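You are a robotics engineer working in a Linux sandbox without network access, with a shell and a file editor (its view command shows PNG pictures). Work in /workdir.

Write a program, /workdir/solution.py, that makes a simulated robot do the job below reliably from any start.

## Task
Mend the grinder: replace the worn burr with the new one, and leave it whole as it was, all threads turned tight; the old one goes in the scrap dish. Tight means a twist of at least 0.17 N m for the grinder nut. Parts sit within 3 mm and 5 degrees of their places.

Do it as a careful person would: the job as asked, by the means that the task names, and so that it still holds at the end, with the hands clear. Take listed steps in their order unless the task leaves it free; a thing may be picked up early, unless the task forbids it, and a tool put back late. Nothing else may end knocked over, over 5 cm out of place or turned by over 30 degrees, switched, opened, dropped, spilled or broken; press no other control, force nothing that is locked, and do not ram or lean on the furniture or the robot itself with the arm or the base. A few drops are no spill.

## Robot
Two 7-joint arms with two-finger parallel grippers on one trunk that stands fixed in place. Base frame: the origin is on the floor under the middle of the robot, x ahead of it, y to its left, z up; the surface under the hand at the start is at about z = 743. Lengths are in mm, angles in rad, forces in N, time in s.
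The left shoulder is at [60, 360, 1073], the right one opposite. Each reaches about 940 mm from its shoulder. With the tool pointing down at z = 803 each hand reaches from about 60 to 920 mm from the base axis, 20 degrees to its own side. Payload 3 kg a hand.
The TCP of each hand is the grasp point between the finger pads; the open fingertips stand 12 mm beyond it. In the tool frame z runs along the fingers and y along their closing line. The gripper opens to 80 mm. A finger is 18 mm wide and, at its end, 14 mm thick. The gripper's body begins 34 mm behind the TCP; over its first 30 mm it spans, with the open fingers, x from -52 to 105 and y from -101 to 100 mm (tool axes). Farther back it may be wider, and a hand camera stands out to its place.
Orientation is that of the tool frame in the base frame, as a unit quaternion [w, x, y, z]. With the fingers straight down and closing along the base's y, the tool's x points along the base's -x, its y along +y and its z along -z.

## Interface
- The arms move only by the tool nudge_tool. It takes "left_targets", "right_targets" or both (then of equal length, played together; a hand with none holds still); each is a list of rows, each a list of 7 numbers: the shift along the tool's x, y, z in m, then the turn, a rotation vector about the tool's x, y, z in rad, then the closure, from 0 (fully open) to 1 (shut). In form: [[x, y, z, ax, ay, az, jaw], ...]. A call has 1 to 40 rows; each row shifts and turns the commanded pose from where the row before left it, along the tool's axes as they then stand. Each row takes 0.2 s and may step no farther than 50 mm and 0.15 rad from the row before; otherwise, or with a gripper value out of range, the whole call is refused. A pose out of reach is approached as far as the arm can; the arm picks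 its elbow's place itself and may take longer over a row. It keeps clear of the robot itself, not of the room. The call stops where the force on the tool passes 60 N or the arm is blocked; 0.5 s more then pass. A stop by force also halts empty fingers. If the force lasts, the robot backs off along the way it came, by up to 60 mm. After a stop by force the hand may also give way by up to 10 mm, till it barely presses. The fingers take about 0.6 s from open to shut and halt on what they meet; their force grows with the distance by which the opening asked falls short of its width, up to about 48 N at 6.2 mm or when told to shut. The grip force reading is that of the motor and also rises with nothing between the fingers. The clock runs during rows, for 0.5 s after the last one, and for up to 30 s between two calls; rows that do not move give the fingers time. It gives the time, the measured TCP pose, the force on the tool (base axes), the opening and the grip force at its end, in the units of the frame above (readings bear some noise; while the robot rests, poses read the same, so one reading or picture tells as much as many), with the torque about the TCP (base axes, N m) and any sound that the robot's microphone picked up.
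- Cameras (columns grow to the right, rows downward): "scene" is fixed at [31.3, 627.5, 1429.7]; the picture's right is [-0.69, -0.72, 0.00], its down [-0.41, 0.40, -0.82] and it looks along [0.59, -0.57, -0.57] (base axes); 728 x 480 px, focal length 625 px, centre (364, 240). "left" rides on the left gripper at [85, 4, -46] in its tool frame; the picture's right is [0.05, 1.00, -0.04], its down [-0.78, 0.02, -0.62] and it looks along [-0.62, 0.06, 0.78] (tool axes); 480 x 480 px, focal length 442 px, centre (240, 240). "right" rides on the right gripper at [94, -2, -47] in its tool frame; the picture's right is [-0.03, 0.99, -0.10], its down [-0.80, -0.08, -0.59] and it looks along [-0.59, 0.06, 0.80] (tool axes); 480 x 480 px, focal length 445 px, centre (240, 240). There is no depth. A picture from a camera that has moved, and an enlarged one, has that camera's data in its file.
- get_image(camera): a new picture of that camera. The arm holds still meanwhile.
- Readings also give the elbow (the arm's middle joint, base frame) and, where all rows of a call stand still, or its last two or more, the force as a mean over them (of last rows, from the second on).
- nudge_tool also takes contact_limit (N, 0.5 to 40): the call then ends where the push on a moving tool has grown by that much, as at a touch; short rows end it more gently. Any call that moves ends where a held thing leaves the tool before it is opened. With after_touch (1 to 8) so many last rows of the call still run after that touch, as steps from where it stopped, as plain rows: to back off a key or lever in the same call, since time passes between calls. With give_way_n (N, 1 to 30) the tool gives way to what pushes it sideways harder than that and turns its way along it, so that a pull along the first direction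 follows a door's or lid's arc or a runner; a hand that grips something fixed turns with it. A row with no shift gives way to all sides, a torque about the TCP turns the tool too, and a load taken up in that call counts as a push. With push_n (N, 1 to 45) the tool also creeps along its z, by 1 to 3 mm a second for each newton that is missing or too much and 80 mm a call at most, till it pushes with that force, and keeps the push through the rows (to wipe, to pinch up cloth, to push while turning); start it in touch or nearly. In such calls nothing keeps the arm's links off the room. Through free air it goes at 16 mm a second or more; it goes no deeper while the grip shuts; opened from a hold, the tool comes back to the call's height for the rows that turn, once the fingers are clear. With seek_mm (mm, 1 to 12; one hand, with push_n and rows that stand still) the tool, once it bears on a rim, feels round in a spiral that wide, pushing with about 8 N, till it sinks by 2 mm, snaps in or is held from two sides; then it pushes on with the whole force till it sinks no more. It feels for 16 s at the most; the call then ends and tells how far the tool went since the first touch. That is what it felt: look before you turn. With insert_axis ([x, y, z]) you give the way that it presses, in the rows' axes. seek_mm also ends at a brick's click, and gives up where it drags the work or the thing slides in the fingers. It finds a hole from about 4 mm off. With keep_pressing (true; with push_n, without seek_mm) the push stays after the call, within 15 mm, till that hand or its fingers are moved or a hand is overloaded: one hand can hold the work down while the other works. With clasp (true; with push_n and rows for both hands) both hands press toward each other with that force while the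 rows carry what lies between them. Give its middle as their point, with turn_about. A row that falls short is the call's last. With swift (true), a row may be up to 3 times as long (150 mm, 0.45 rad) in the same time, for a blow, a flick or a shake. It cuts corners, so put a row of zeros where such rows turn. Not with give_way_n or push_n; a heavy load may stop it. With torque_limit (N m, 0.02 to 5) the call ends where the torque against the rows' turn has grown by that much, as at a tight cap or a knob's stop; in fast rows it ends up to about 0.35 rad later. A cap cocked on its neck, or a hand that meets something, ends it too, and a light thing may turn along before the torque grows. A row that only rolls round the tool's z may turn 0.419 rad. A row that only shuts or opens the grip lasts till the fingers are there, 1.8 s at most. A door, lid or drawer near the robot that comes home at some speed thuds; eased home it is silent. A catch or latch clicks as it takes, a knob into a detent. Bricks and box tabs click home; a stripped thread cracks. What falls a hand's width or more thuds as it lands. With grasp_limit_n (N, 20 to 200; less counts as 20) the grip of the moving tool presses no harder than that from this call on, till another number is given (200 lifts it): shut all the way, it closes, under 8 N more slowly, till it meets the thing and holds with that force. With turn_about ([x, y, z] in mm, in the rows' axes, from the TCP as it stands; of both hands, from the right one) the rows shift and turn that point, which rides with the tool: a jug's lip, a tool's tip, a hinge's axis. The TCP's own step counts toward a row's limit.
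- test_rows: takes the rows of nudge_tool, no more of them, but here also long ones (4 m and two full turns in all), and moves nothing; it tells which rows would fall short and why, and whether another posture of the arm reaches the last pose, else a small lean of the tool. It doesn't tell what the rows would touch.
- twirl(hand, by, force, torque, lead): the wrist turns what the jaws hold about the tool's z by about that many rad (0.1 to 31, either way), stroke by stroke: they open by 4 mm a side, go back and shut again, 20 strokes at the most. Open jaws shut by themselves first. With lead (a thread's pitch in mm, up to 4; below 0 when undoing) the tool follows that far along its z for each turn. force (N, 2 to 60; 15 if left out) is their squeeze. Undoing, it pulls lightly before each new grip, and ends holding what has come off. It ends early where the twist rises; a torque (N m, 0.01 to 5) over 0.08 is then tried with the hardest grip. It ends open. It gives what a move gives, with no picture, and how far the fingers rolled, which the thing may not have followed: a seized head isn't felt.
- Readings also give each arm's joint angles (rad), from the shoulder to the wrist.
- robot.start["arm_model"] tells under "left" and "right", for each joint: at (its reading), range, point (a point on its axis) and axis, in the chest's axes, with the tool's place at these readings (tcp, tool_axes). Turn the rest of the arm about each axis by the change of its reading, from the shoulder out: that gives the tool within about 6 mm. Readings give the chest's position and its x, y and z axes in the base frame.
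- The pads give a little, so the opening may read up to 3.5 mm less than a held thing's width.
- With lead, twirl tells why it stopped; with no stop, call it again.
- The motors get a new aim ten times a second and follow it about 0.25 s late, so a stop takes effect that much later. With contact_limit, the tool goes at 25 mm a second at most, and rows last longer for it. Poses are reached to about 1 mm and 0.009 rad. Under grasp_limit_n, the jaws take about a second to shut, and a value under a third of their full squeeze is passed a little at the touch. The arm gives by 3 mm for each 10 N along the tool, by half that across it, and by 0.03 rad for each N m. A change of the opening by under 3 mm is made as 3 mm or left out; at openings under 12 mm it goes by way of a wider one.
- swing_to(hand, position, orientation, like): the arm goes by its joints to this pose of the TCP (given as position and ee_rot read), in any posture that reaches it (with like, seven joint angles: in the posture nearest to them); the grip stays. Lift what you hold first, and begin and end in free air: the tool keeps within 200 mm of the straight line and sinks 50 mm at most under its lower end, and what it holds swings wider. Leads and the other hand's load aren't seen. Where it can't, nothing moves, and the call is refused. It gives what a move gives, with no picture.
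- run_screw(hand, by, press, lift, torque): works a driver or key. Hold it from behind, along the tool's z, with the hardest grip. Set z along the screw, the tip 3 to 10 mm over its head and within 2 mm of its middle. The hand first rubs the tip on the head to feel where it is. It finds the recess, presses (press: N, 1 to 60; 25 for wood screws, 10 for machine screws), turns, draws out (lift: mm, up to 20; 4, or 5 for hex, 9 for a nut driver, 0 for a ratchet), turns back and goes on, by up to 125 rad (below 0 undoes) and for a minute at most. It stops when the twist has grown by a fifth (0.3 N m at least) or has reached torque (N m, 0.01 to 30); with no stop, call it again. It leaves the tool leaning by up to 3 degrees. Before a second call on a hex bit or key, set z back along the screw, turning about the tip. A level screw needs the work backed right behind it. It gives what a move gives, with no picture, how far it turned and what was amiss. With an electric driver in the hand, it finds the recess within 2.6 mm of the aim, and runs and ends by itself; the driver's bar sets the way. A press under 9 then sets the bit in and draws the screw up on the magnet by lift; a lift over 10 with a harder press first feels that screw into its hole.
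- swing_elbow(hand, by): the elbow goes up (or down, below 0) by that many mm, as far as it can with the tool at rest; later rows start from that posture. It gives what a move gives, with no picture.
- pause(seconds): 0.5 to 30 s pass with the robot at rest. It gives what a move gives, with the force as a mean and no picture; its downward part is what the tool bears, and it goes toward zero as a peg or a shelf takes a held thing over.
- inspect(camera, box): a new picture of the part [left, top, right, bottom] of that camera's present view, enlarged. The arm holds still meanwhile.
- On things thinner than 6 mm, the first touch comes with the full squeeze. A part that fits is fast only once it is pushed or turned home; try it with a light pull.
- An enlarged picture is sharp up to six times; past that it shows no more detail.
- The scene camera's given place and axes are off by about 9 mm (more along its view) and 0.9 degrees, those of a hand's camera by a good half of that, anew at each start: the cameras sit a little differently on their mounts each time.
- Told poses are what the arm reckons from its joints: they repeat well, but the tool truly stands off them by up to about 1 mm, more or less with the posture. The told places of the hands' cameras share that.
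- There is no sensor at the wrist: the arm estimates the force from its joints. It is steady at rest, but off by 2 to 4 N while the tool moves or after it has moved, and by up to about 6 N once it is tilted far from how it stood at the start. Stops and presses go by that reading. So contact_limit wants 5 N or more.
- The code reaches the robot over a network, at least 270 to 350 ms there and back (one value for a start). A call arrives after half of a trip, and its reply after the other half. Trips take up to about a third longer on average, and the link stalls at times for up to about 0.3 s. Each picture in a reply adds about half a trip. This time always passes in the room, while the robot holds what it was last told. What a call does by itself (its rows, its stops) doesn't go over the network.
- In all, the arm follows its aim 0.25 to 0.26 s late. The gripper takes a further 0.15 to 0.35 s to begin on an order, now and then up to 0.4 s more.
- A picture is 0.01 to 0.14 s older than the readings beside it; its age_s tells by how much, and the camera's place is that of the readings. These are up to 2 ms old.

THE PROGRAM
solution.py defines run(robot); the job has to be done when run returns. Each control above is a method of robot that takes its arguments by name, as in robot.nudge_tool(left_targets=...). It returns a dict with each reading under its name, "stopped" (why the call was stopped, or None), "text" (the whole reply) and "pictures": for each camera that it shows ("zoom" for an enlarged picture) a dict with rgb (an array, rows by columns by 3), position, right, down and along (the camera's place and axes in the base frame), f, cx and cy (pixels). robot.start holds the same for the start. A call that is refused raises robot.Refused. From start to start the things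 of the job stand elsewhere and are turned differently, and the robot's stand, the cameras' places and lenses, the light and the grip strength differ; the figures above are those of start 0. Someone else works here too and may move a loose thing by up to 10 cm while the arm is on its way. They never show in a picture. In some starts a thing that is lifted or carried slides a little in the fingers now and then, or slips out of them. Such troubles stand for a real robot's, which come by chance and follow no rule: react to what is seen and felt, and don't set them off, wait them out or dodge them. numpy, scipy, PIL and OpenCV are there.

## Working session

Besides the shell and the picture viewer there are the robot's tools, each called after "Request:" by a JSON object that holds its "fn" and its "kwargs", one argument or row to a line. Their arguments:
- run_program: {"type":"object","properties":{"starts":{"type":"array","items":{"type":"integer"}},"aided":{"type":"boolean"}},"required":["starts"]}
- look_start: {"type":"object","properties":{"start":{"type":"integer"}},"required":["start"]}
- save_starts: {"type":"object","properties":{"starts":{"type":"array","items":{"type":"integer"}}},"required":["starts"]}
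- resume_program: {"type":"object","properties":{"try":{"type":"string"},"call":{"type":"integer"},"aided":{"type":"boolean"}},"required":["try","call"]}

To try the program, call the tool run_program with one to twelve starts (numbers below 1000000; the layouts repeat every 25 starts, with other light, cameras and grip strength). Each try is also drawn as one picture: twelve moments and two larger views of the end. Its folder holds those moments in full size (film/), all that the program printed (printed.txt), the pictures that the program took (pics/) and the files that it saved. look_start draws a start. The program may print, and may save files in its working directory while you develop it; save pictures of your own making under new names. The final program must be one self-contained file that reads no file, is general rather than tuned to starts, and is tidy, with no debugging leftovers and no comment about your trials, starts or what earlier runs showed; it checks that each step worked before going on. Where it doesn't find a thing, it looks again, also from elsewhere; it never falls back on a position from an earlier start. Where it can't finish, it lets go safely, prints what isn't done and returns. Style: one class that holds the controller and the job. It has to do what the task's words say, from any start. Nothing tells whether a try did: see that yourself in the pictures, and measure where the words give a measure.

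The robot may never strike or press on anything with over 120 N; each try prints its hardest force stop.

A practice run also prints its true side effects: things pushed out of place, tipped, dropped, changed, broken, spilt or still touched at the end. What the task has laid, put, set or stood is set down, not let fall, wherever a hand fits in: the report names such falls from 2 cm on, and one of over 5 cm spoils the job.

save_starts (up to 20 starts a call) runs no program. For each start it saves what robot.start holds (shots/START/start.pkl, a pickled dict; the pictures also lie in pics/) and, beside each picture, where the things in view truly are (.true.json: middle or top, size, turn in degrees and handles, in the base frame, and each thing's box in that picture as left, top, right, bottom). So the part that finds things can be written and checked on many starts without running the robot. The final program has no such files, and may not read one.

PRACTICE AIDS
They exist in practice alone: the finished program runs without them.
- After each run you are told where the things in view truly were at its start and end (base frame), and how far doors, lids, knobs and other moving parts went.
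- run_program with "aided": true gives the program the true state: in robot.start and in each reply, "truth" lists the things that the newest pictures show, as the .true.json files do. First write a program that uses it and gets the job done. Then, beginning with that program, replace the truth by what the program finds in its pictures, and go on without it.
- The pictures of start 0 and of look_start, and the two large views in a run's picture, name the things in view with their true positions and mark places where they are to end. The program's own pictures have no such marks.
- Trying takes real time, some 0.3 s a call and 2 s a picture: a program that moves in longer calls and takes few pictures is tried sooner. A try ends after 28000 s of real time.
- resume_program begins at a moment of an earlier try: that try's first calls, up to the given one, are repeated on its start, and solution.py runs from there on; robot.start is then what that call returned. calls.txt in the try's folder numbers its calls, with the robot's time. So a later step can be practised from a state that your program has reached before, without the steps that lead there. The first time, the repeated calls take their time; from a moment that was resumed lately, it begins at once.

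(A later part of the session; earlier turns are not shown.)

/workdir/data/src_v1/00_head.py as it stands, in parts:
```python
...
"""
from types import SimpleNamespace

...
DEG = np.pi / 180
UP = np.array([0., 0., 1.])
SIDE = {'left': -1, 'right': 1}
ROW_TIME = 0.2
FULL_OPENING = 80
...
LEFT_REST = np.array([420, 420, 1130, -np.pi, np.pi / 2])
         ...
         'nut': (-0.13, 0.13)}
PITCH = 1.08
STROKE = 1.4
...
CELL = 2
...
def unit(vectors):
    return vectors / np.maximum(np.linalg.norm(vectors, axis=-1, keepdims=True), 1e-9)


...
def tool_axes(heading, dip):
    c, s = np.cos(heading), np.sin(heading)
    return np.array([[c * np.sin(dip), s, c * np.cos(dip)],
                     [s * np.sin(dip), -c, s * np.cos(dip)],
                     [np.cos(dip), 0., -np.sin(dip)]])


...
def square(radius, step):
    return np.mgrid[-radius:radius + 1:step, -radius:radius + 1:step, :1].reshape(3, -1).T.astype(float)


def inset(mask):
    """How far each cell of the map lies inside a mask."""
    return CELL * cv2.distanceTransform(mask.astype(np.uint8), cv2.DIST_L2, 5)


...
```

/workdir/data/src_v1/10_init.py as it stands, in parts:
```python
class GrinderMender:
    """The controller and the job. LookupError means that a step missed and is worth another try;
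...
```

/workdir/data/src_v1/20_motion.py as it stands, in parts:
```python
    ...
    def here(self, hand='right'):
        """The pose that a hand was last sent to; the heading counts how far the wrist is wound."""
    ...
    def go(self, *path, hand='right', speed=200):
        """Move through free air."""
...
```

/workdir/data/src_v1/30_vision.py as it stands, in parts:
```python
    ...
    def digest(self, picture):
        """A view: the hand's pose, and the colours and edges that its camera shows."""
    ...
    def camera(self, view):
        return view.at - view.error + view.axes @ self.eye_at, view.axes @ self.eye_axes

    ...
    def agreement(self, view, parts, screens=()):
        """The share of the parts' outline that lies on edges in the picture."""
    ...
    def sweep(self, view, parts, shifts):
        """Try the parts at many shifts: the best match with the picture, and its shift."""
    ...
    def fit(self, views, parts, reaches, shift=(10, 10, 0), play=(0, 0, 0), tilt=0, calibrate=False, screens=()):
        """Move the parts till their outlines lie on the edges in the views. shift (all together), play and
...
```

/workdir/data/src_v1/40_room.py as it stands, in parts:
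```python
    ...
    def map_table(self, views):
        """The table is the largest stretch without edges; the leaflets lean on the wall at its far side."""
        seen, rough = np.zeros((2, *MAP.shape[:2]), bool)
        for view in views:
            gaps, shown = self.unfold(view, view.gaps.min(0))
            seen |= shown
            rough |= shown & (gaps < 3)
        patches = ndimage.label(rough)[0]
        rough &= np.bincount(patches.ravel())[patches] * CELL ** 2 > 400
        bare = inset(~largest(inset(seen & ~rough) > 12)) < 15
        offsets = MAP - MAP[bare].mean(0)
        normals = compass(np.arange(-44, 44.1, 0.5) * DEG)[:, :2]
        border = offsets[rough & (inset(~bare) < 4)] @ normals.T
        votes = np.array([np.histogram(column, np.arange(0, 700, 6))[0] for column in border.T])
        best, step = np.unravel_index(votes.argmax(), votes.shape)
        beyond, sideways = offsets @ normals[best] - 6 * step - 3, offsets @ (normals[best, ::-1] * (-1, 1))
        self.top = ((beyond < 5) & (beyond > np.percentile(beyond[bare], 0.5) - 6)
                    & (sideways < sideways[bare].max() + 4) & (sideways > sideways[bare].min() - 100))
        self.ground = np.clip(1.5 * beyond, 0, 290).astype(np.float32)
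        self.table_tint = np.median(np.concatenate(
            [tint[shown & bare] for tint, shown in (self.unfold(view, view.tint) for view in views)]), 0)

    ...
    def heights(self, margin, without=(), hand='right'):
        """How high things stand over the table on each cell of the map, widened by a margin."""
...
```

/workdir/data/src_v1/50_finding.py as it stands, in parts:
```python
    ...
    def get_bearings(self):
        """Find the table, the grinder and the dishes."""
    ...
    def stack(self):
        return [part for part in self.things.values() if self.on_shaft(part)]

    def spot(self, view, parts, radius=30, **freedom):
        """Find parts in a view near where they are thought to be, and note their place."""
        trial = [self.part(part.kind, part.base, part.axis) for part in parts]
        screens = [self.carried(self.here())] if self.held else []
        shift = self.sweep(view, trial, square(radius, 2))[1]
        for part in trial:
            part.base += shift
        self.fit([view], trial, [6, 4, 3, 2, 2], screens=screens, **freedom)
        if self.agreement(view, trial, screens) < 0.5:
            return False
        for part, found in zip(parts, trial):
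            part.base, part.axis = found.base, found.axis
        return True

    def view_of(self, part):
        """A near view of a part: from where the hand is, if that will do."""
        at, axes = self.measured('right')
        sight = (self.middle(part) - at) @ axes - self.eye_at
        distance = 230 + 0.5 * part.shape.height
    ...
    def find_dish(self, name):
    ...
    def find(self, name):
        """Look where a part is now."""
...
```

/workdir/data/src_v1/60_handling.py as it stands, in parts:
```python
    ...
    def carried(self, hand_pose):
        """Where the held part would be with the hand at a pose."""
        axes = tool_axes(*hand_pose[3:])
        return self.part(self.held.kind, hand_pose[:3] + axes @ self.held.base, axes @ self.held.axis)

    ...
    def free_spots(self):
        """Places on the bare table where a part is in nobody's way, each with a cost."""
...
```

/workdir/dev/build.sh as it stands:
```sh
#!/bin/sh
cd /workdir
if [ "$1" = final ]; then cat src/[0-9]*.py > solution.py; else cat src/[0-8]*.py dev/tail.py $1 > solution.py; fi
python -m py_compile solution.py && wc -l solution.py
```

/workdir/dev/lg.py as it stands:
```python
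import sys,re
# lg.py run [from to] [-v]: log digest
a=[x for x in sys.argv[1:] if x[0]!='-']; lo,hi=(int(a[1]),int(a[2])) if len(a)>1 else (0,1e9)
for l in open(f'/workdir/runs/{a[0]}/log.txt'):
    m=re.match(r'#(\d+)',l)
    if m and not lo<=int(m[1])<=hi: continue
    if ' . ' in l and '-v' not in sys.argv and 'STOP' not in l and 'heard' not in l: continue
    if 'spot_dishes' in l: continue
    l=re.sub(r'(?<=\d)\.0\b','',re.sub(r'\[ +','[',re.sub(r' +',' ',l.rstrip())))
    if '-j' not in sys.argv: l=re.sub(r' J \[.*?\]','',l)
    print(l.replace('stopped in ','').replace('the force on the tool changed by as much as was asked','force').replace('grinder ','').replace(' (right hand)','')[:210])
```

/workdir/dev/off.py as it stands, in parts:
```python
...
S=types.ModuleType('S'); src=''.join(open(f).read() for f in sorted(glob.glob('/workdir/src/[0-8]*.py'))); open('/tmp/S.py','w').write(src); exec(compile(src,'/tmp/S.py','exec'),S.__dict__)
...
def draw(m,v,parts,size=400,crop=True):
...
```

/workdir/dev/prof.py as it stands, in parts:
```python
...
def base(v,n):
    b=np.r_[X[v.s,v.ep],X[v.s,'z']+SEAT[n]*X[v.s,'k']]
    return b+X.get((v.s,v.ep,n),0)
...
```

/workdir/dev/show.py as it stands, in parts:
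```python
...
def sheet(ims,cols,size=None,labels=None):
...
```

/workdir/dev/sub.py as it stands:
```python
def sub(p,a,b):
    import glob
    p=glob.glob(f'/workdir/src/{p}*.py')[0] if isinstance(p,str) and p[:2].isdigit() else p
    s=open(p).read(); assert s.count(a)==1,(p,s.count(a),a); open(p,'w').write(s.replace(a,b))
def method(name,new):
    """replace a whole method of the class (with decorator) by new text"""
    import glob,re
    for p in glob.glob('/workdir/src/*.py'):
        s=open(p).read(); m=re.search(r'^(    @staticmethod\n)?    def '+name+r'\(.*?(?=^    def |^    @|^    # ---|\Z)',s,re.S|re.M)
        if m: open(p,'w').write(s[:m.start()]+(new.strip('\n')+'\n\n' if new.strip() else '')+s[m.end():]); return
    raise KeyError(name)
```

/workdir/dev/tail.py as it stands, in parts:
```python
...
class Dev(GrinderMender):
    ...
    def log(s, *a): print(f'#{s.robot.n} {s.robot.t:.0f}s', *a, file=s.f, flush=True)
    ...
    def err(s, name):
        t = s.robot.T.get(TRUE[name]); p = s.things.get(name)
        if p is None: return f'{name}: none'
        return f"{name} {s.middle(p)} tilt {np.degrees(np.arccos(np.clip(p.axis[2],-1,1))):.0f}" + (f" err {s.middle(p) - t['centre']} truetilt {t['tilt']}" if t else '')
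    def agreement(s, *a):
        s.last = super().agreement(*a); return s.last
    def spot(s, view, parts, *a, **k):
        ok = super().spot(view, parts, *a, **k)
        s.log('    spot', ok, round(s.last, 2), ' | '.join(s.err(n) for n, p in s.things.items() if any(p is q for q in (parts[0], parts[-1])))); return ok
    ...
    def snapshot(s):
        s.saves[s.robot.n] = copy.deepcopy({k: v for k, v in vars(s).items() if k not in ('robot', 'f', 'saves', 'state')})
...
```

```bash
cd /workdir
mkdir -p data/r023; for s in 0 6 13 14; do mkdir -p data/r023/$s; cp runs/023_start$s/{log.txt,state.pkl} data/r023/$s/; done; ls runs/023_start14/pics | wc -l; ls runs/023_start14/pics | sed -n '1,12p;300,306p'; du -sh runs/023_start14/pics; cat dev/off.py dev/show.py dev/fake.py; cat runs/023_start14/pics/362_right.json
```

```text
146
000_left.json
000_left.png
000_right.json
000_right.png
000_scene.json
000_scene.png
004_right.json
004_right.png
008_right.json
008_right.png
012_right.json
012_right.png
22M	runs/023_start14/pics
"""offline helpers: load the sections as a module, replay logged pictures"""
import sys,glob,pickle,types,time,cv2,numpy as np
sys.path.insert(0,'/workdir/dev')
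from show import sheet
S=types.ModuleType('S'); src=''.join(open(f).read() for f in sorted(glob.glob('/workdir/src/[0-8]*.py'))); open('/tmp/S.py','w').write(src); exec(compile(src,'/tmp/S.py','exec'),S.__dict__)
np.set_printoptions(suppress=True,linewidth=200,precision=2)
NAMES={'foot':'grinder foot','barrel':'grinder barrel','head':'grinder head','nut':'grinder nut','burr':'worn burr'}
def pic(e):
    p=dict(e['pic']); p['rgb']=cv2.imdecode(p['rgb'],1)[...,::-1]; return p
def mender(d,s=None):
    st=dict(d['start'])
    if 'pictures' not in st: st['pictures']=pickle.load(open(f'/workdir/shots/{s}/start.pkl','rb'))['pictures']
    return S.GrinderMender(types.SimpleNamespace(start=st))
def view(m,e):
    p=pic(e); v=m.digest(p); v.im=np.ascontiguousarray(p['rgb'][...,::-1]); return v
def draw(m,v,parts,size=400,crop=True):
    P,n,_=m.outline(v,parts); uv,ins,_=m.project(v,P)
    if not ins.any(): return cv2.resize(v.im,(size,size))
    uv,n=uv[ins],n[ins]; g=m.nearest_edges(v,uv,n,1.5)[1]
    c=(uv.max(0)+uv.min(0))/2; z=size/(np.ptp(uv,axis=0).max()+30)
    if not crop: c=np.array([240,240]); z=size/480
    im=cv2.warpAffine(v.im,np.array([[z,0,size/2-z*c[0]],[0,z,size/2-z*c[1]]]),(size,size),flags=cv2.INTER_CUBIC)
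    for p,k in zip(uv,g): cv2.circle(im,tuple(np.round((p-c)*z+size/2).astype(int)),1,(0,255,0) if k else (0,0,255),-1)
    return im
def calibrated(s):
    d=pickle.load(open(f'/workdir/data/a{s}.pkl','rb')); L=d['log']; f=L[4]['truth']['grinder foot']
    m=mender(d,s); V=[view(m,e) for e in L]
    P=[m.part(n,np.r_[f['centre'][:2],m.table+S.SEAT[n]]) for n in ('foot','barrel','head','nut')]; W=[]
    for v in V[:11]:
        sc,e=m.sweep(v,P,S.square(40,2))
        if sc>0.5: v.error=e; W.append(v)
    m.fit(W,P,[16,14,12,10,8,6,5,4,3,3,2,2,2],shift=(15,15,10),play=(.5,.5,.3),calibrate=True)
    return m,V,L,P
import sys,pickle,cv2,numpy as np
def sheet(ims,cols,size=None,labels=None):
    out=[]
    for k,im in enumerate(ims):
        if im.ndim==2: im=cv2.cvtColor(im,cv2.COLOR_GRAY2BGR)
        if size:
            z=size/max(im.shape[:2]); im=cv2.resize(im,None,fx=z,fy=z,interpolation=cv2.INTER_AREA if z<1 else cv2.INTER_CUBIC)
        im=im.copy()
        if labels: cv2.putText(im,str(labels[k]),(3,14),0,.45,(0,255,255),1)
        out.append(im)
    h=max(i.shape[0] for i in out); w=max(i.shape[1] for i in out)
    W=np.zeros((h*((len(out)+cols-1)//cols),w*cols,3),np.uint8)
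    for k,im in enumerate(out): W[k//cols*h:k//cols*h+im.shape[0],k%cols*w:k%cols*w+im.shape[1]]=im
    return W
if __name__=='__main__':
    d=pickle.load(open(sys.argv[1],'rb')); idx=eval(sys.argv[2]); L=d['log']
    cv2.imwrite('/tmp/m.png',sheet([cv2.imdecode(L[i]['pic']['rgb'],1) for i in idx],int(sys.argv[3]),int(sys.argv[4]),[f"{i} {L[i]['tag']}" for i in idx]))
"""planner smoke test: ideal robot, no pictures"""
import sys,json; sys.path.insert(0,'/workdir/dev')
from off import *
from scipy.spatial.transform import Rotation
DEG=S.DEG;UP=S.UP
class Fake:
    class Refused(Exception): pass
    def __init__(s,st):
        s.start=st; s.s={k:v for k,v in st.items() if k!='pictures'}; s.s['text']=''; s.s['stopped']=None; s.P={}
        for h in ('left','right'):
            w,x,y,z=st[h+'_ee_rot']; s.P[h]=[np.array(st[h+'_position'],float),Rotation.from_quat([x,y,z,w]).as_matrix(),np.pi*S.SIDE[h]]
    def test_rows(s,**k):
        assert len(list(k.values())[0])<=40,len(list(k.values())[0]); return dict(text='ok')
    def pause(s,**k): return s.s
    def nudge_tool(s,**k):
        h='left' if 'left_targets' in k else 'right'; rows=k[h+'_targets']; p,R,hd=s.P[h]; assert 1<=len(rows)<=40; json.dumps(k)
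        for r in rows:
            assert np.linalg.norm(r[:3])<=.05 and np.linalg.norm(r[3:6])<=(.419 if r[3]==r[4]==0 else .15) and 0<=r[6]<=1,r
            p=p+R@r[:3]*1000; R=R@S.rotation(r[3:6]); a=np.arctan2(R[0,1],-R[1,1]); hd+=(a-hd+np.pi)%(2*np.pi)-np.pi
        s.P[h]=[p,R,hd]; q=Rotation.from_matrix(R).as_quat(); b=np.arctan2(p[1]+360*S.SIDE[h],p[0]-60)
        s.s=dict(s.s); s.s.update({h+'_position':p,h+'_ee_rot':[q[3],*q[:3]],h+'_joint angles':[0]*6+[np.pi-S.SIDE[h]*(hd-b)],'time_s':s.s['time_s']+.2*len(rows)+.85})
        m=s.m; near=min(m.things.values(),key=lambda t:np.linalg.norm(t.base+t.axis*S.GRASP.get(t.kind,999)-p),default=None)
        s.s[h+'_opening']=max(80*(1-rows[-1][6]),m.held.width if m.held and h=='right' else m.width(near) if near else 0)
        s.s['right_ft_torque']=[0,0,-.5*('torque_limit' in k and p[2]<m.table+152*m.scale+15)]
        return s.s
class M(S.GrinderMender):
    def look(s): return types.SimpleNamespace()
    def spot(s,*a,**k): return True
    def agreement(s,*a): return 1
    def spot_dishes(s,v): return list(s.dishes)
    def hunt(s,name): s.things[name]=s.truth.pop(name); del s.lost[name]
    def rel(s,g): return f"h{(g[3]-s.from_shoulder('right',g)[0])/DEG:.0f} d{g[4]/DEG:.0f} z{g[2]-s.table:.0f} s{s.strain(g):.1f}"
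    def close_on(s,name,g): s.out.append(f"P {name[:4]} "+s.rel(g)); super().close_on(name,g)
    def let_go(s,part):
        if not s.on_shaft(part): s.out.append(f"R {(part.base-s.things['foot'].base)[:2].astype(int)} "+s.rel(s.here())+f" t{np.degrees(np.arccos(s.carried(s.here()).axis[2].clip(-1,1))):.0f}")
        super().let_go(part)
    def get_bearings(s): pass
def world(n):
    T={}
    for f in glob.glob(f'/workdir/shots/{n}/pics/*.true.json')+glob.glob(f'/workdir/shots/{n+25}/pics/*.true.json'):
        for t in json.load(open(f))['things']: T[t['name']]=t
    r=Fake(pickle.load(open(f'/workdir/shots/{n}/start.pkl','rb'))); m=r.m=M(r); f=T['grinder foot']; m.out=[]
    m.table=f['foot_top_z'][0]; m.scale=f['size'][2]/161; G=np.r_[f['centre'][:2],m.table]
    m.things={p.kind:p for p in m.whole_grinder(G)}; m.things['worn burr']=m.part('burr',G+UP*21*m.scale)
    m.truth={'new burr':m.part('burr',np.r_[T['burr']['centre'][:2],m.table+4])}
    T.setdefault('scrap dish',dict(centre=G+[110,110,0],size=[98,103],yaw=0))
    for k in ('scrap dish','spares dish'): m.dishes[k]=types.SimpleNamespace(middle=np.r_[T[k]['centre'][:2],m.table],half=np.array(T[k]['size'][:2])/2+2,angle=T[k]['yaw']*DEG)
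    L=T.get('grinder leaflet') or T.get('box leaflet') or dict(yaw=-90,centre=[max(800,G[0]+120,T['scrap dish']['centre'][0]+90)+100,0],size=[0,200])
    nn=S.compass((L['yaw']+90)*DEG)[:2]; beyond=S.MAP@nn-(nn@L['centre'][:2]-L['size'][1]/2)
    m.ground=np.clip(1.5*beyond,0,290).astype(np.float32); m.top=(beyond<5)&(beyond>-490)&(S.MAP[...,1]<280)&(S.MAP[...,1]>-700)
    return m
if __name__=='__main__':
    for n in eval(sys.argv[1]):
        m=world(n); t=time.time(); m.mend(); print(n,m.things['foot'].base[:2],f"sim {m.state['time_s']:.0f} cpu {time.time()-t:.0f}",' | '.join(m.out))
{"position": [642.3, -339.3, 866.6], "right": [0.0053, 1.0, -0.0012], "down": [0.7931, -0.0034, 0.6092], "along": [0.6092, -0.0042, -0.7931], "f": 448.6, "cx": 240.0, "cy": 240.0, "age_s": 0.031}
```

View /workdir/runs/023_start14/film.png

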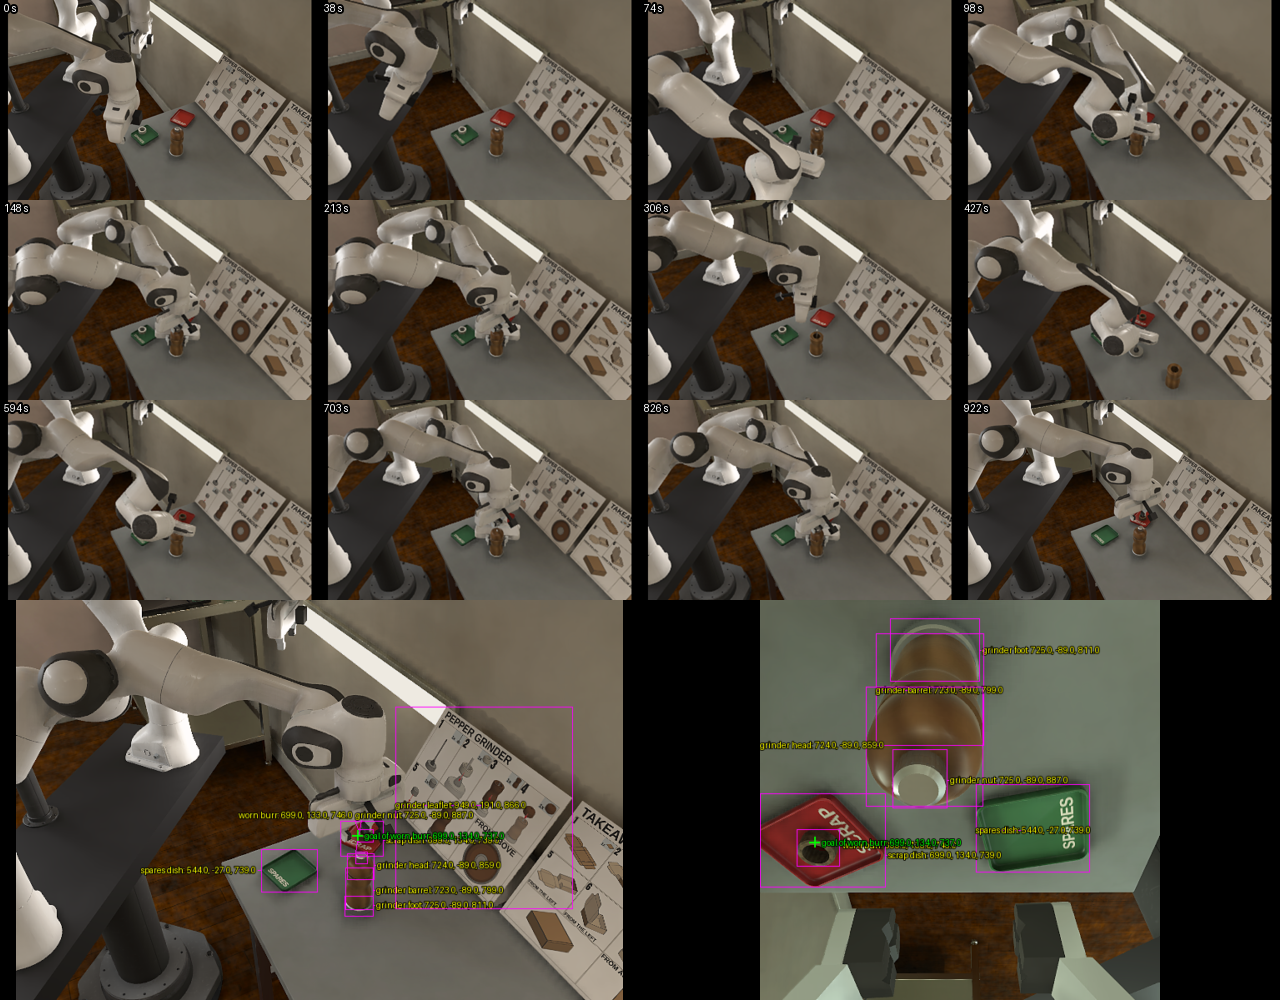

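```bash
cd /workdir; for s in 0 6 13 14; do cp -r runs/023_start$s/pics data/r023/$s/; cp runs/023_start$s/calls.txt data/r023/$s/; done; ls runs/023_start14/pics | grep png | tr '\n' ' '; grep -n -i refus runs/023_start14/calls.txt | head; tail -3 runs/023_start14/calls.txt; sed -n '200,218p' runs/023_start14/calls.txt
```

```text
000_left.png 000_right.png 000_scene.png 004_right.png 008_right.png 012_right.png 015_right.png 019_right.png 023_right.png 026_right.png 030_right.png 034_right.png 037_right.png 041_right.png 045_right.png 049_right.png 053_right.png 057_right.png 060_right.png 062_right.png 065_right.png 070_right.png 084_right.png 144_right.png 147_right.png 150_right.png 161_right.png 164_right.png 168_right.png 179_right.png 182_right.png 186_right.png 189_right.png 202_right.png 206_right.png 210_right.png 213_right.png 216_right.png 219_right.png 223_right.png 237_right.png 238_right.png 241_right.png 255_right.png 266_right.png 269_right.png 283_right.png 288_right.png 291_right.png 294_right.png 297_right.png 301_right.png 304_right.png 309_right.png 321_right.png 322_right.png 325_right.png 329_right.png 335_right.png 340_right.png 341_right.png 344_right.png 348_right.png 351_right.png 362_right.png 369_right.png 383_right.png 386_right.png 390_right.png 393_right.png 404_right.png 411_right.png 503_right.png 447 916.8 s test_rows
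448 921.4 s nudge_tool
449 921.8 s get_image
200 442.8 s nudge_tool
201 443.1 s get_image
202 443.9 s test_rows
203 444.3 s test_rows
204 444.7 s test_rows
205 445.1 s test_rows
206 445.5 s test_rows
207 445.9 s test_rows
208 446.4 s test_rows
209 446.9 s test_rows
210 447.2 s test_rows
211 447.6 s test_rows
212 448.4 s test_rows
213 450.2 s nudge_tool
214 450.6 s get_image
215 452.1 s nudge_tool
216 455.1 s nudge_tool
217 457.1 s nudge_tool
218 458.3 s test_rows
```

```bash
cd /workdir; cat >> dev/off.py <<'E'
import json,os
def folder(run): return run if os.path.isdir(run) else f'/workdir/runs/{run}'
def pictures(run):
    """call number -> picture file"""
    d=folder(run); calls=[int(l.split()[0]) for l in open(d+'/calls.txt') if 'get_image' in l]
    files=sorted((f for f in glob.glob(d+'/pics/*_right.png') if '000_' not in f),key=lambda f:int(os.path.basename(f).split('_')[0]))
    return dict(zip(calls[::-1],files[::-1]))
def load(f):
    p={k:np.array(v) if isinstance(v,list) else v for k,v in json.load(open(f[:-4]+'.json')).items()}; p['rgb']=cv2.imread(f)[...,::-1]; return p
def restore(run,call):
    """the mender as it was at the last snapshot before a call, and a function giving views by call number"""
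    d=pickle.load(open(folder(run)+'/state.pkl','rb')); m=S.GrinderMender(types.SimpleNamespace(start=d['start']))
    ks=[k for k in d['saves'] if k<=call]
    if ks: vars(m).update(d['saves'][max(ks)])
    P=pictures(run)
    def V(n):
        p=load(P[n]); v=m.digest(p); v.im=np.ascontiguousarray(p['rgb'][...,::-1]); return v
    return m,V
E
python - <<'E'
import sys; sys.path.insert(0,'/workdir/dev')
from off import *
P=pictures('023_start14'); ks=[290,302,305,322,362,67,339,449]
cv2.imwrite('/tmp/m.png',sheet([cv2.imread(P[k]) for k in ks],4,380,ks))
E
```

```text
(no output)
```

View /tmp/m.png

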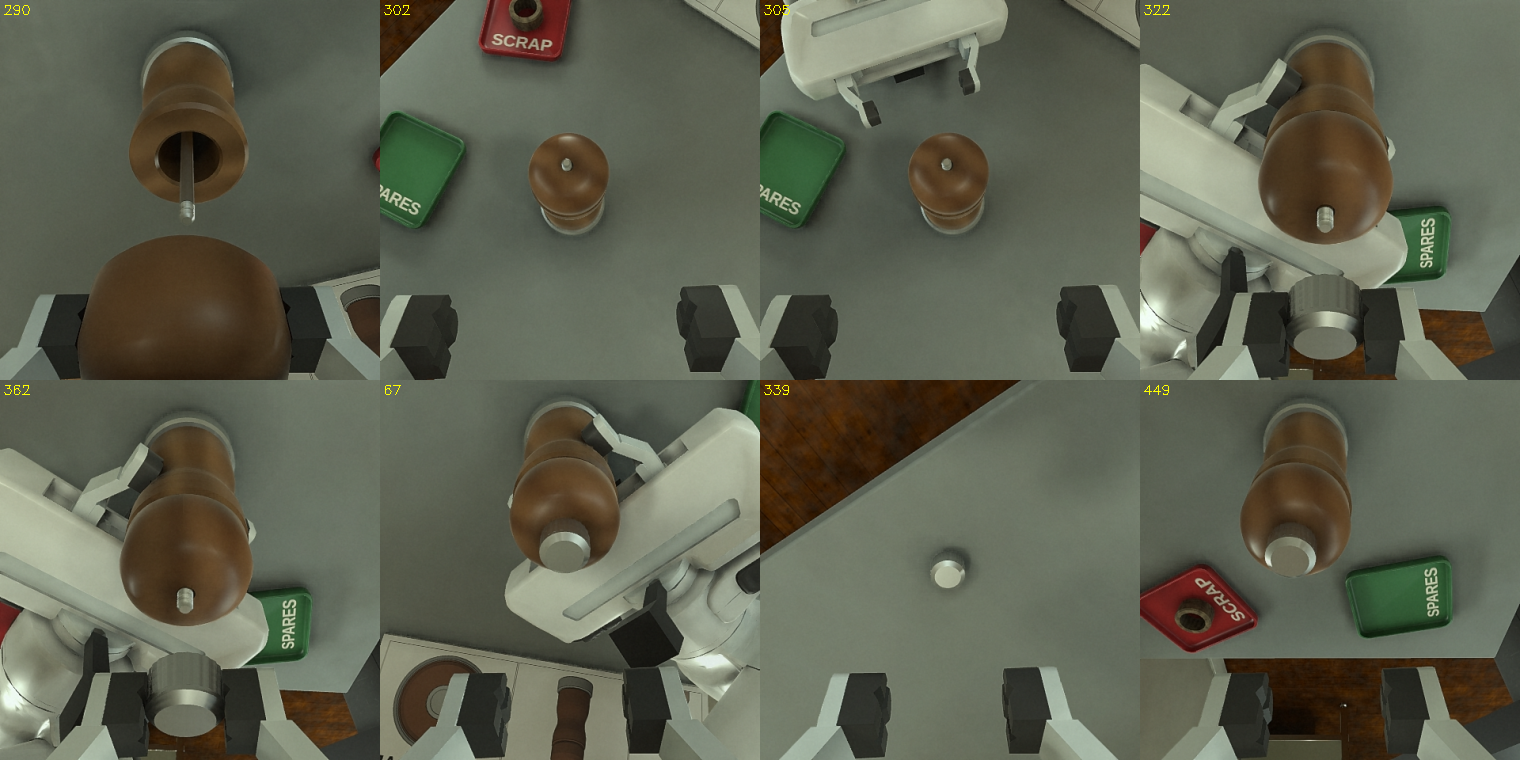

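```bash
cd /workdir; python - <<'E'
import sys; sys.path.insert(0,'/workdir/dev')
from off import *
ims=[]
for k in (322,362):
    m,V=restore('023_start14',k); v=V(k); P=m.stack()
    print([ (p.kind,p.base-[0,0,m.table]) for p in P], m.agreement(v,P), m.sweep(v,P,S.square(16,2)))
    ims.append(draw(m,v,P,520))
    m.fit([v],P,[6,4,3,2,2],play=(.7,.7,0)); print([ (p.kind,p.base-[0,0,m.table]) for p in P], m.agreement(v,P))
    if k==362: ims.append(draw(m,v,P,520))
cv2.imwrite('/tmp/m.png',sheet(ims,3))
E
python dev/lg.py 023_start14 296 365 | grep TRUE | head -20
```

```text
[('foot', array([712.42, -98.33,   0.  ])), ('burr', array([712.75, -98.79,  20.52])), ('barrel', array([712.13, -97.43,  20.97])), ('head', array([712.74, -97.82, 104.58]))] 0.4428608723460875 (np.float64(0.7339350944629938), array([ 2., -2.,  0.]))
[('foot', array([713.15, -99.06,   0.  ])), ('burr', array([713.47, -99.53,  20.52])), ('barrel', array([712.64, -98.22,  20.97])), ('head', array([713.28, -99.02, 104.58]))] 0.6268727033072683
[('foot', array([712.2 , -98.77,   0.  ])), ('burr', array([712.52, -99.24,  20.52])), ('barrel', array([712.1 , -97.55,  21.02])), ('head', array([712.8 , -97.95, 104.54]))] 0.3625584210119244 (np.float64(0.7314187709786409), array([ 2., -2.,  0.]))
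[('foot', array([712.88, -99.39,   0.  ])), ('burr', array([713.2 , -99.85,  20.52])), ('barrel', array([712.41, -98.35,  21.02])), ('head', array([713.09, -99.1 , 104.54]))] 0.6218714010404489
#321 630s TRUE nut [712, -98, 924] tilt 0 yaw 175
#325 638s TRUE nut [731, -339, 769] tilt 0 yaw 48
#326 640s TRUE nut [731, -340, 741] tilt 0 yaw 48
#329 646s TRUE barrel [712, -97, 799] tilt 1 yaw -4
#361 703s TRUE nut [713, -99, 923] tilt 0 yaw -175
#363 705s TRUE nut [715, -101, 915] tilt 0 yaw -175
#364 708s TRUE nut [714, -99, 893] tilt 0 yaw 180
```

View /tmp/m.png

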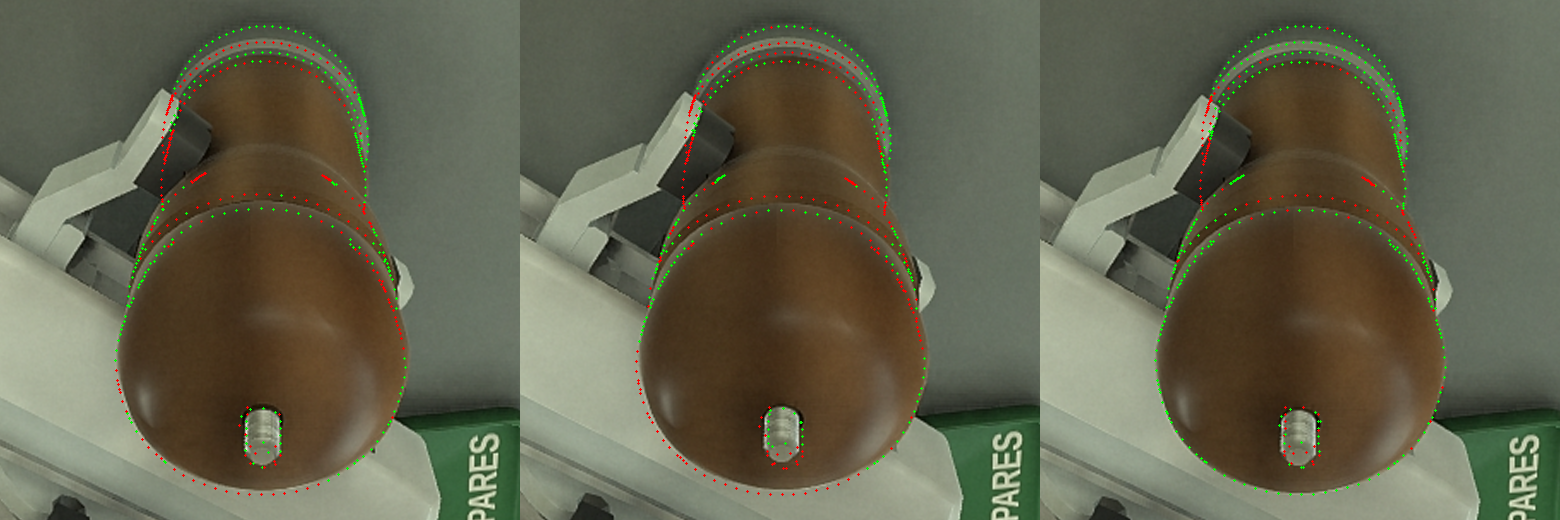

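```bash
cd /workdir; python - <<'E'
import sys; sys.path.insert(0,'/workdir/dev')
from off import *
ims=[]
for s,k in ((14,144),(0,140),(6,140),(13,140)):
    m,V=restore(f'023_start{s}',k)
    print(s,m.lane/S.DEG,{n:p.base[:2].round() for n,p in m.things.items()})
    h=m.heights(2); im=np.dstack([m.top*90,m.top*90,np.clip(h*3,0,255)]).astype(np.uint8)[::-1,::-1].copy()
    ims.append(im)
m,V=restore('023_start14',128); m.held=types.SimpleNamespace(kind='barrel'); b=m.things.pop('barrel'); m.aim['right']=(b.base+[0,0,200],S.tool_axes(1.4,.17))
print([(round(c,1),p[:2]) for c,p in m.free_spots()])
cv2.imwrite('/tmp/m.png',sheet(ims,2,640))
E
```

```text
14 81.92252215286364 {'foot': array([713., -99.]), 'worn burr': array([713., -99.]), 'nut': array([ 729., -340.]), 'head': array([ 818., -368.]), 'barrel': array([ 886., -215.])}
0 111.05961159822712 {'foot': array([406.,  60.]), 'nut': array([611., -39.]), 'head': array([ 490., -160.]), 'barrel': array([ 581., -309.]), 'worn burr': array([549., 133.])}
6 76.11809536865584 {'foot': array([763., -14.]), 'worn burr': array([763., -14.]), 'nut': array([ 701., -250.]), 'head': array([ 580., -220.]), 'barrel': array([ 640., -400.])}
13 104.86952728024593 {'foot': array([ 348., -162.]), 'nut': array([ 521., -370.]), 'head': array([ 489., -490.]), 'barrel': array([ 580., -281.]), 'worn burr': array([ 521., -147.])}
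[(np.float64(7.5), array([ 880., -220.])), (np.float64(7.6), array([ 880., -190.])), (np.float64(7.8), array([ 880., -250.])), (np.float64(8.7), array([ 880., -280.])), (np.float64(8.8), array([ 910., -250.])), (np.float64(8.8), array([ 910., -220.])), (np.float64(8.9), array([ 910., -190.])), (np.float64(9.4), array([ 910., -280.])), (np.float64(10.0), array([ 910., -310.])), (np.float64(10.1), array([ 940., -280.]))]
```

View /tmp/m.png

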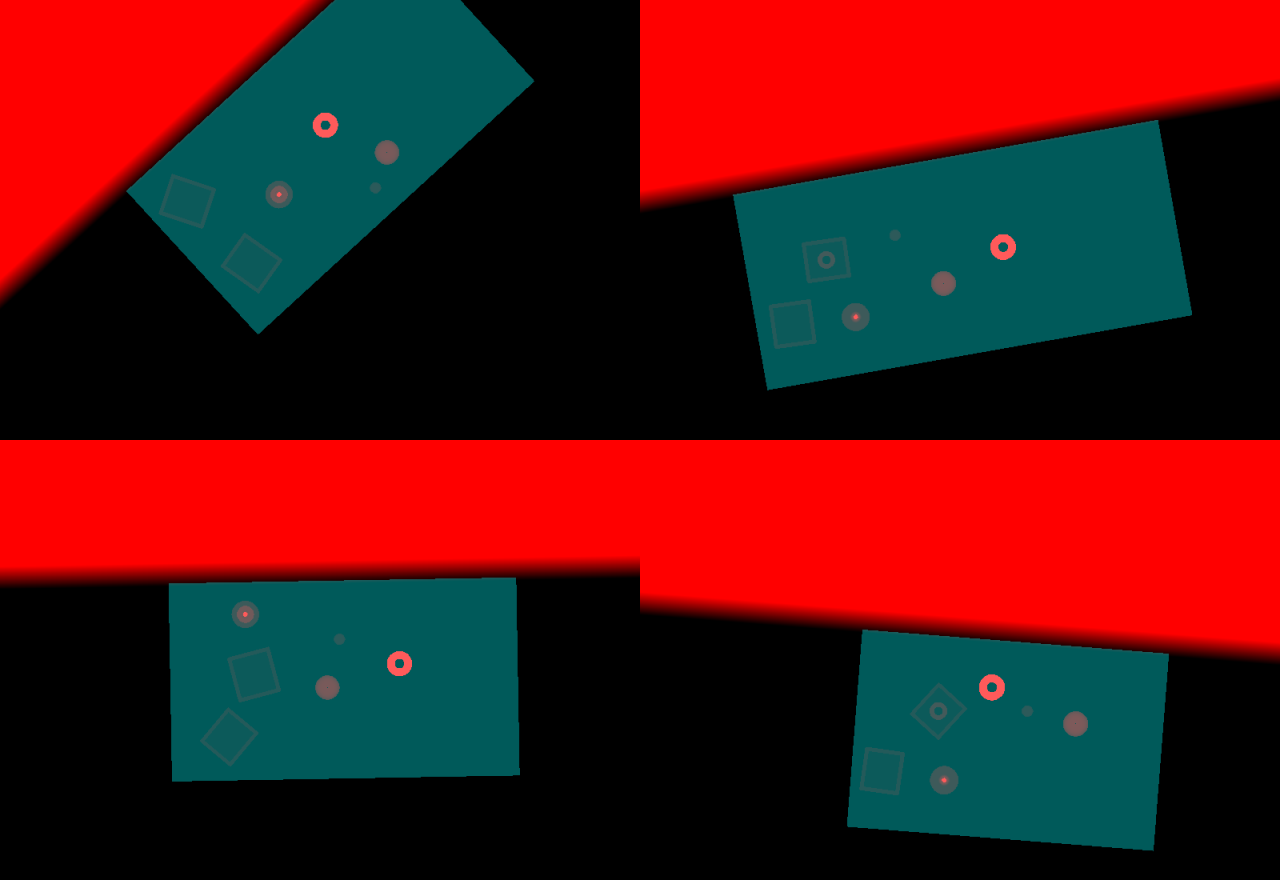

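```bash
cd /workdir; python dev/lg.py 023_start14 138 143 -v -j| cut -c1-170; python dev/lg.py 023_start14 262 276 -v -j| cut -c1-170; python - <<'E'
import glob,json
for n in range(25):
    T={}
    for f in glob.glob(f'/workdir/shots/{n}/pics/*.true.json')+glob.glob(f'/workdir/shots/{n+25}/pics/*.true.json'):
        for t in json.load(open(f))['things']: T[t['name']]=t
    L=T.get('grinder leaflet') or T.get('box leaflet')
    print(n,L and L['yaw']+90,[[int(x) for x in T[k]['centre'][:2]] if k in T else None for k in ('grinder foot','spares dish','scrap dish')],[k for k in T if not any(w in k for w in ('grinder','dish','burr','leaflet','scrap'))],end='; ')
E
```

```text
#138 321s TRUE barrel [711, -96, 961] tilt 0 yaw -4
#138 321s . lift_off>go r 14 [711.5 -97.2 235] [82 10] e [-0.1 0.2 -0.2] F [-2.7 -2.4 -0.7] Tz -0.11 op 51.4 J [-0.2 0.6 0.4 1.8 1.5 1.1 0.8]
#140 326s TRUE barrel [880, -219, 811] tilt 12 yaw -46
#140 326s . travel>go r 11 [881.1 -218.5 85.1] [40 22] e [-0.2 0.4 0.1] F [-1.9 0.5 -0.8] Tz -0.09 op 51.4 J [-0 1.1 0.3 1.2 1.9 0.5 0.7]
#141 328s TRUE barrel [882, -219, 784] tilt 10 yaw -47
#141 328s . set_down>creep r 7 [882.3 -218.7 57.7] [40 22] e [1 0.2 2.7] F [-1.6 0.1 5] Tz 0 op 51.3 J [-0 1.2 0.3 1.2 1.9 0.5 0.7]
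#142 330s TRUE barrel [886, -214, 779] tilt 0 yaw -51
#142 330s . let_go>grip r 1 [882.3 -218.8 57.7] [40 22] e [1 0.1 2.7] F [-1.4 0.2 1.9] Tz -0.01 op 69.3 J [-0 1.2 0.3 1.2 1.9 0.5 0.7]
#143 332s . let_go>go r 6 [827.7 -263.6 83.1] [40 22] e [-0.1 -0.3 0] F [-2.1 -0.9 1] Tz -0.18 op 69.3 J [-0.2 0.9 0.3 1.5 2 0.6 0.5]
#143 332s set_down ->
#143 332s lay_aside barrel -> False
#143 332s == lay_aside barrel
#262 510s not in reach right [826.9 -169.2 786.2] [44 10]
#264 523s . travel>go r 40 [587.2 -256.5 175.8] [44 10] e [-0.3 0.3 -0.7] F [-2.4 -1.4 1.7] Tz -0.08 op 70 J [0.7 0.3 -0.7 2.5 2.3 1.3 0.4]
#265 526s . travel>go r 8 [773.4 -220.4 65.6] [44 10] e [-0.3 0.1 -0.4] F [-4.1 -0.2 2.4] Tz -0.36 op 70 J [0.5 1 -0.5 1.8 2.5 1.3 0.6]
#266 526s spot True 0.84 barrel [826.9 -169.2 779.2] tilt 0 err [-0.1 -0.2 0.2] truetilt 0
#267 528s . close_on>go r 2 [790.1 -204.8 61.9] [44 10] e [-0 -0 -0.2] F [-3.6 -1.6 3.2] Tz -0.25 op 70 J [0.5 1 -0.5 1.7 2.6 1.2 0.6]
#268 531s . close_on>creep r 11 [827 -169.5 52.4] [44 10] e [0.1 -0.3 -0.6] F [-4.5 -0.4 2.8] Tz -0.31 op 70 J [0.5 1.1 -0.5 1.5 2.6 1.1 0.7]
#269 533s . close_on>grip r 1 [827.2 -169.5 52.9] [44 10] e [0.3 -0.3 -0.1] F [-4.2 0.4 3.6] Tz -0.39 op 51.1 J [0.5 1.1 -0.5 1.5 2.6 1.1 0.7]
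#269 533s pick barrel -> True
#271 538s TRUE barrel [713, -97, 961] tilt 0 yaw -4
#271 538s . travel>go r 15 [712.7 -97.7 234.8] [82 10] e [0.5 0.8 -0.4] F [-3.7 -4.2 -0.7] Tz -0.31 op 51.1 J [0.7 0.7 -0.6 1.8 1.9 1.5 0.8]
#272 541s TRUE barrel [712, -97, 908] tilt 0 yaw -4
#272 541s . feel_down>creep r 11 [712.1 -97.7 181.9] [82 10] e [-0.1 0.8 -0.3] F [-4 -2.6 0.5] Tz -0.15 op 51.1 J [0.6 0.8 -0.6 1.8 1.9 1.5 0.8]
#273 545s TRUE barrel [713, -97, 839] tilt 0 yaw -4
#273 545s . slide_on>creep r 14 [712.6 -97.9 112.5] [82 10] e [0.4 0.6 -0.4] F [-3.6 -2.6 -0.6] Tz -0.33 op 51.1 J [0.6 0.9 -0.5 1.7 2 1.6 0.7]
#274 548s TRUE barrel [713, -97, 799] tilt 0 yaw -4
#274 548s . feel_down>creep r 9 [712.6 -97.7 72.8] [82 10] e [0 0 0] F [-3.1 -1.8 2] Tz -0.17 op 51.1 J [0.5 1 -0.5 1.6 2 1.6 0.7] STOP row 9: force; the
#275 549s . let_go>grip r 1 [712.6 -97.7 72.8] [82 10] e [0 0 0] F [-3.2 -1.6 1.9] Tz -0.19 op 69.2 J [0.5 1 -0.5 1.6 2 1.6 0.7]
#276 551s . let_go>go r 6 [701.5 -170.7 85.9] [82 10] e [-0.9 0.2 0.2] F [-2.7 -3.3 -0.7] Tz -0.26 op 69.2 J [0.5 1 -0.6 1.7 1.9 1.7 0.6]
#276 551s slide_on ->
#276 551s put_on barrel -> False
#276 551s == put_on barrel
0 10.0 [[401, 62], [388, 219], [549, 132]] []; 1 None [[500, -80], [523, 45], [688, 22]] []; 2 None [[584, -170], [396, -28], [593, -24]] []; 3 None [[531, -129], [484, 18], None] []; 4 33.0 [[585, -84], [439, 5], [686, 59]] []; 5 10.0 [[433, 46], [417, 159], [581, 90]] []; 6 1.0 [[764, -15], [456, 27], [615, -33]] []; 7 6.0 [[477, 57], None, [515, 201]] []; 8 -2.0 [[435, -60], None, [535, 123]] []; 9 None [[658, -89], [570, 35], [773, 24]] []; 10 12.0 [[501, 32], [424, 132], [558, 223]] []; 11 None [[514, -139], None, None] []; 12 12.0 [[513, 28], [347, 82], [521, 143]] []; 13 None [[347, -161], [372, -8], None] []; 14 None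 [[713, -97], [544, -27], [699, 134]] []; 15 None [[579, 74], [467, 96], None] []; 16 None [[714, -8], [520, 14], None] []; 17 -4.0 [[554, -223], [426, 26], [570, -58]] []; 18 -8.0 [[505, -95], None, [545, 61]] []; 19 None [[533, -114], [466, 115], None] []; 20 None [[587, -62], [412, 67], [681, 127]] []; 21 None [[598, -31], None, [711, -96]] []; 22 None [[560, 25], [524, 208], [698, 141]] []; 23 10.0 [[458, -43], [419, 106], [632, 58]] []; 24 None [[534, -74], [435, 29], [639, 84]] []; 
```

```bash
cd /workdir; cat > /tmp/e.py <<'E'
import sys; sys.path.insert(0,'/workdir/dev')
from sub import *
sub('00',"return CELL * cv2.distanceTransform(mask.astype(np.uint8), cv2.DIST_L2, 5)","return CELL * np.minimum(cv2.distanceTransform(mask.astype(np.uint8), cv2.DIST_L2, 5), sum(mask.shape))")
sub('40',"np.arange(-44, 44.1, 0.5)","np.arange(-55, 55.1, 0.5)")
method('spot','''
    def spot(self, view, parts, radius=30, **freedom):
        """Find parts in a view near where they are thought to be, and note their place."""
        screens = [self.carried(self.here())] if self.held else []
        rough = self.sweep(view, parts, square(radius, 2))[1]
        away = 2 * unit((parts[0].base - self.camera(view)[0]) * (1 - UP))
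        trials = []
        for shift in (0, rough, rough - away, rough + away):
            trial = [self.part(part.kind, part.base + shift, part.axis) for part in parts]
            self.fit([view], trial, [6, 4, 3, 2, 2], screens=screens, **freedom)
            trials.append((self.agreement(view, trial, screens), trial))
        agreement, best = max(trials, key=first)
        if agreement < SEEN:
            return False
        for part, found in zip(parts, best):
            part.base, part.axis = found.base, found.axis
        return True
'''.replace('key=first','key=RATING'))
sub('00',"from types import SimpleNamespace","from operator import itemgetter\nfrom types import SimpleNamespace")
sub('00',"UP = np.array([0., 0., 1.])\n","UP = np.array([0., 0., 1.])\nRATING = itemgetter(0)\n")
sub('00',"PITCH = 1.08","# The share of its outline that has to lie on edges for a part to count as seen.\nSEEN = 0.48\nPITCH = 1.08")
sub('/workdir/dev/tail.py',"s.last = super().agreement(*a); return s.last","r = super().agreement(*a); s.last = max(getattr(s, 'last', 0), r); return r")
sub('/workdir/dev/tail.py',"        ok = super().spot(","        s.last = 0; ok = super().spot(")
E
python /tmp/e.py; cat > dev/x_survey.py <<'E'

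def RESUME(m):
    m.go(LEFT_REST, hand='left')
    m.get_bearings(); m.snapshot()
    T = m.robot.T; L = T.get('grinder leaflet') or T.get('box leaflet')
    m.log('RES', 'dishes', {k: (d.middle - T[k]['centre'])[:2] for k, d in m.dishes.items()}, m.err('foot'), 'table err', m.table - T['grinder foot']['foot_top_z'][0], 'yaw', L and L['yaw'] + 90)
    for k in ('scrap dish', 'spares dish'):
        if k not in m.dishes: m.find_dish(k)
    m.lost['new burr'] = m.dishes['spares dish'].middle
    m.find('new burr')
    m.T = T
E
dev/build.sh dev/x_survey.py
```

```text
1327 solution.py
```

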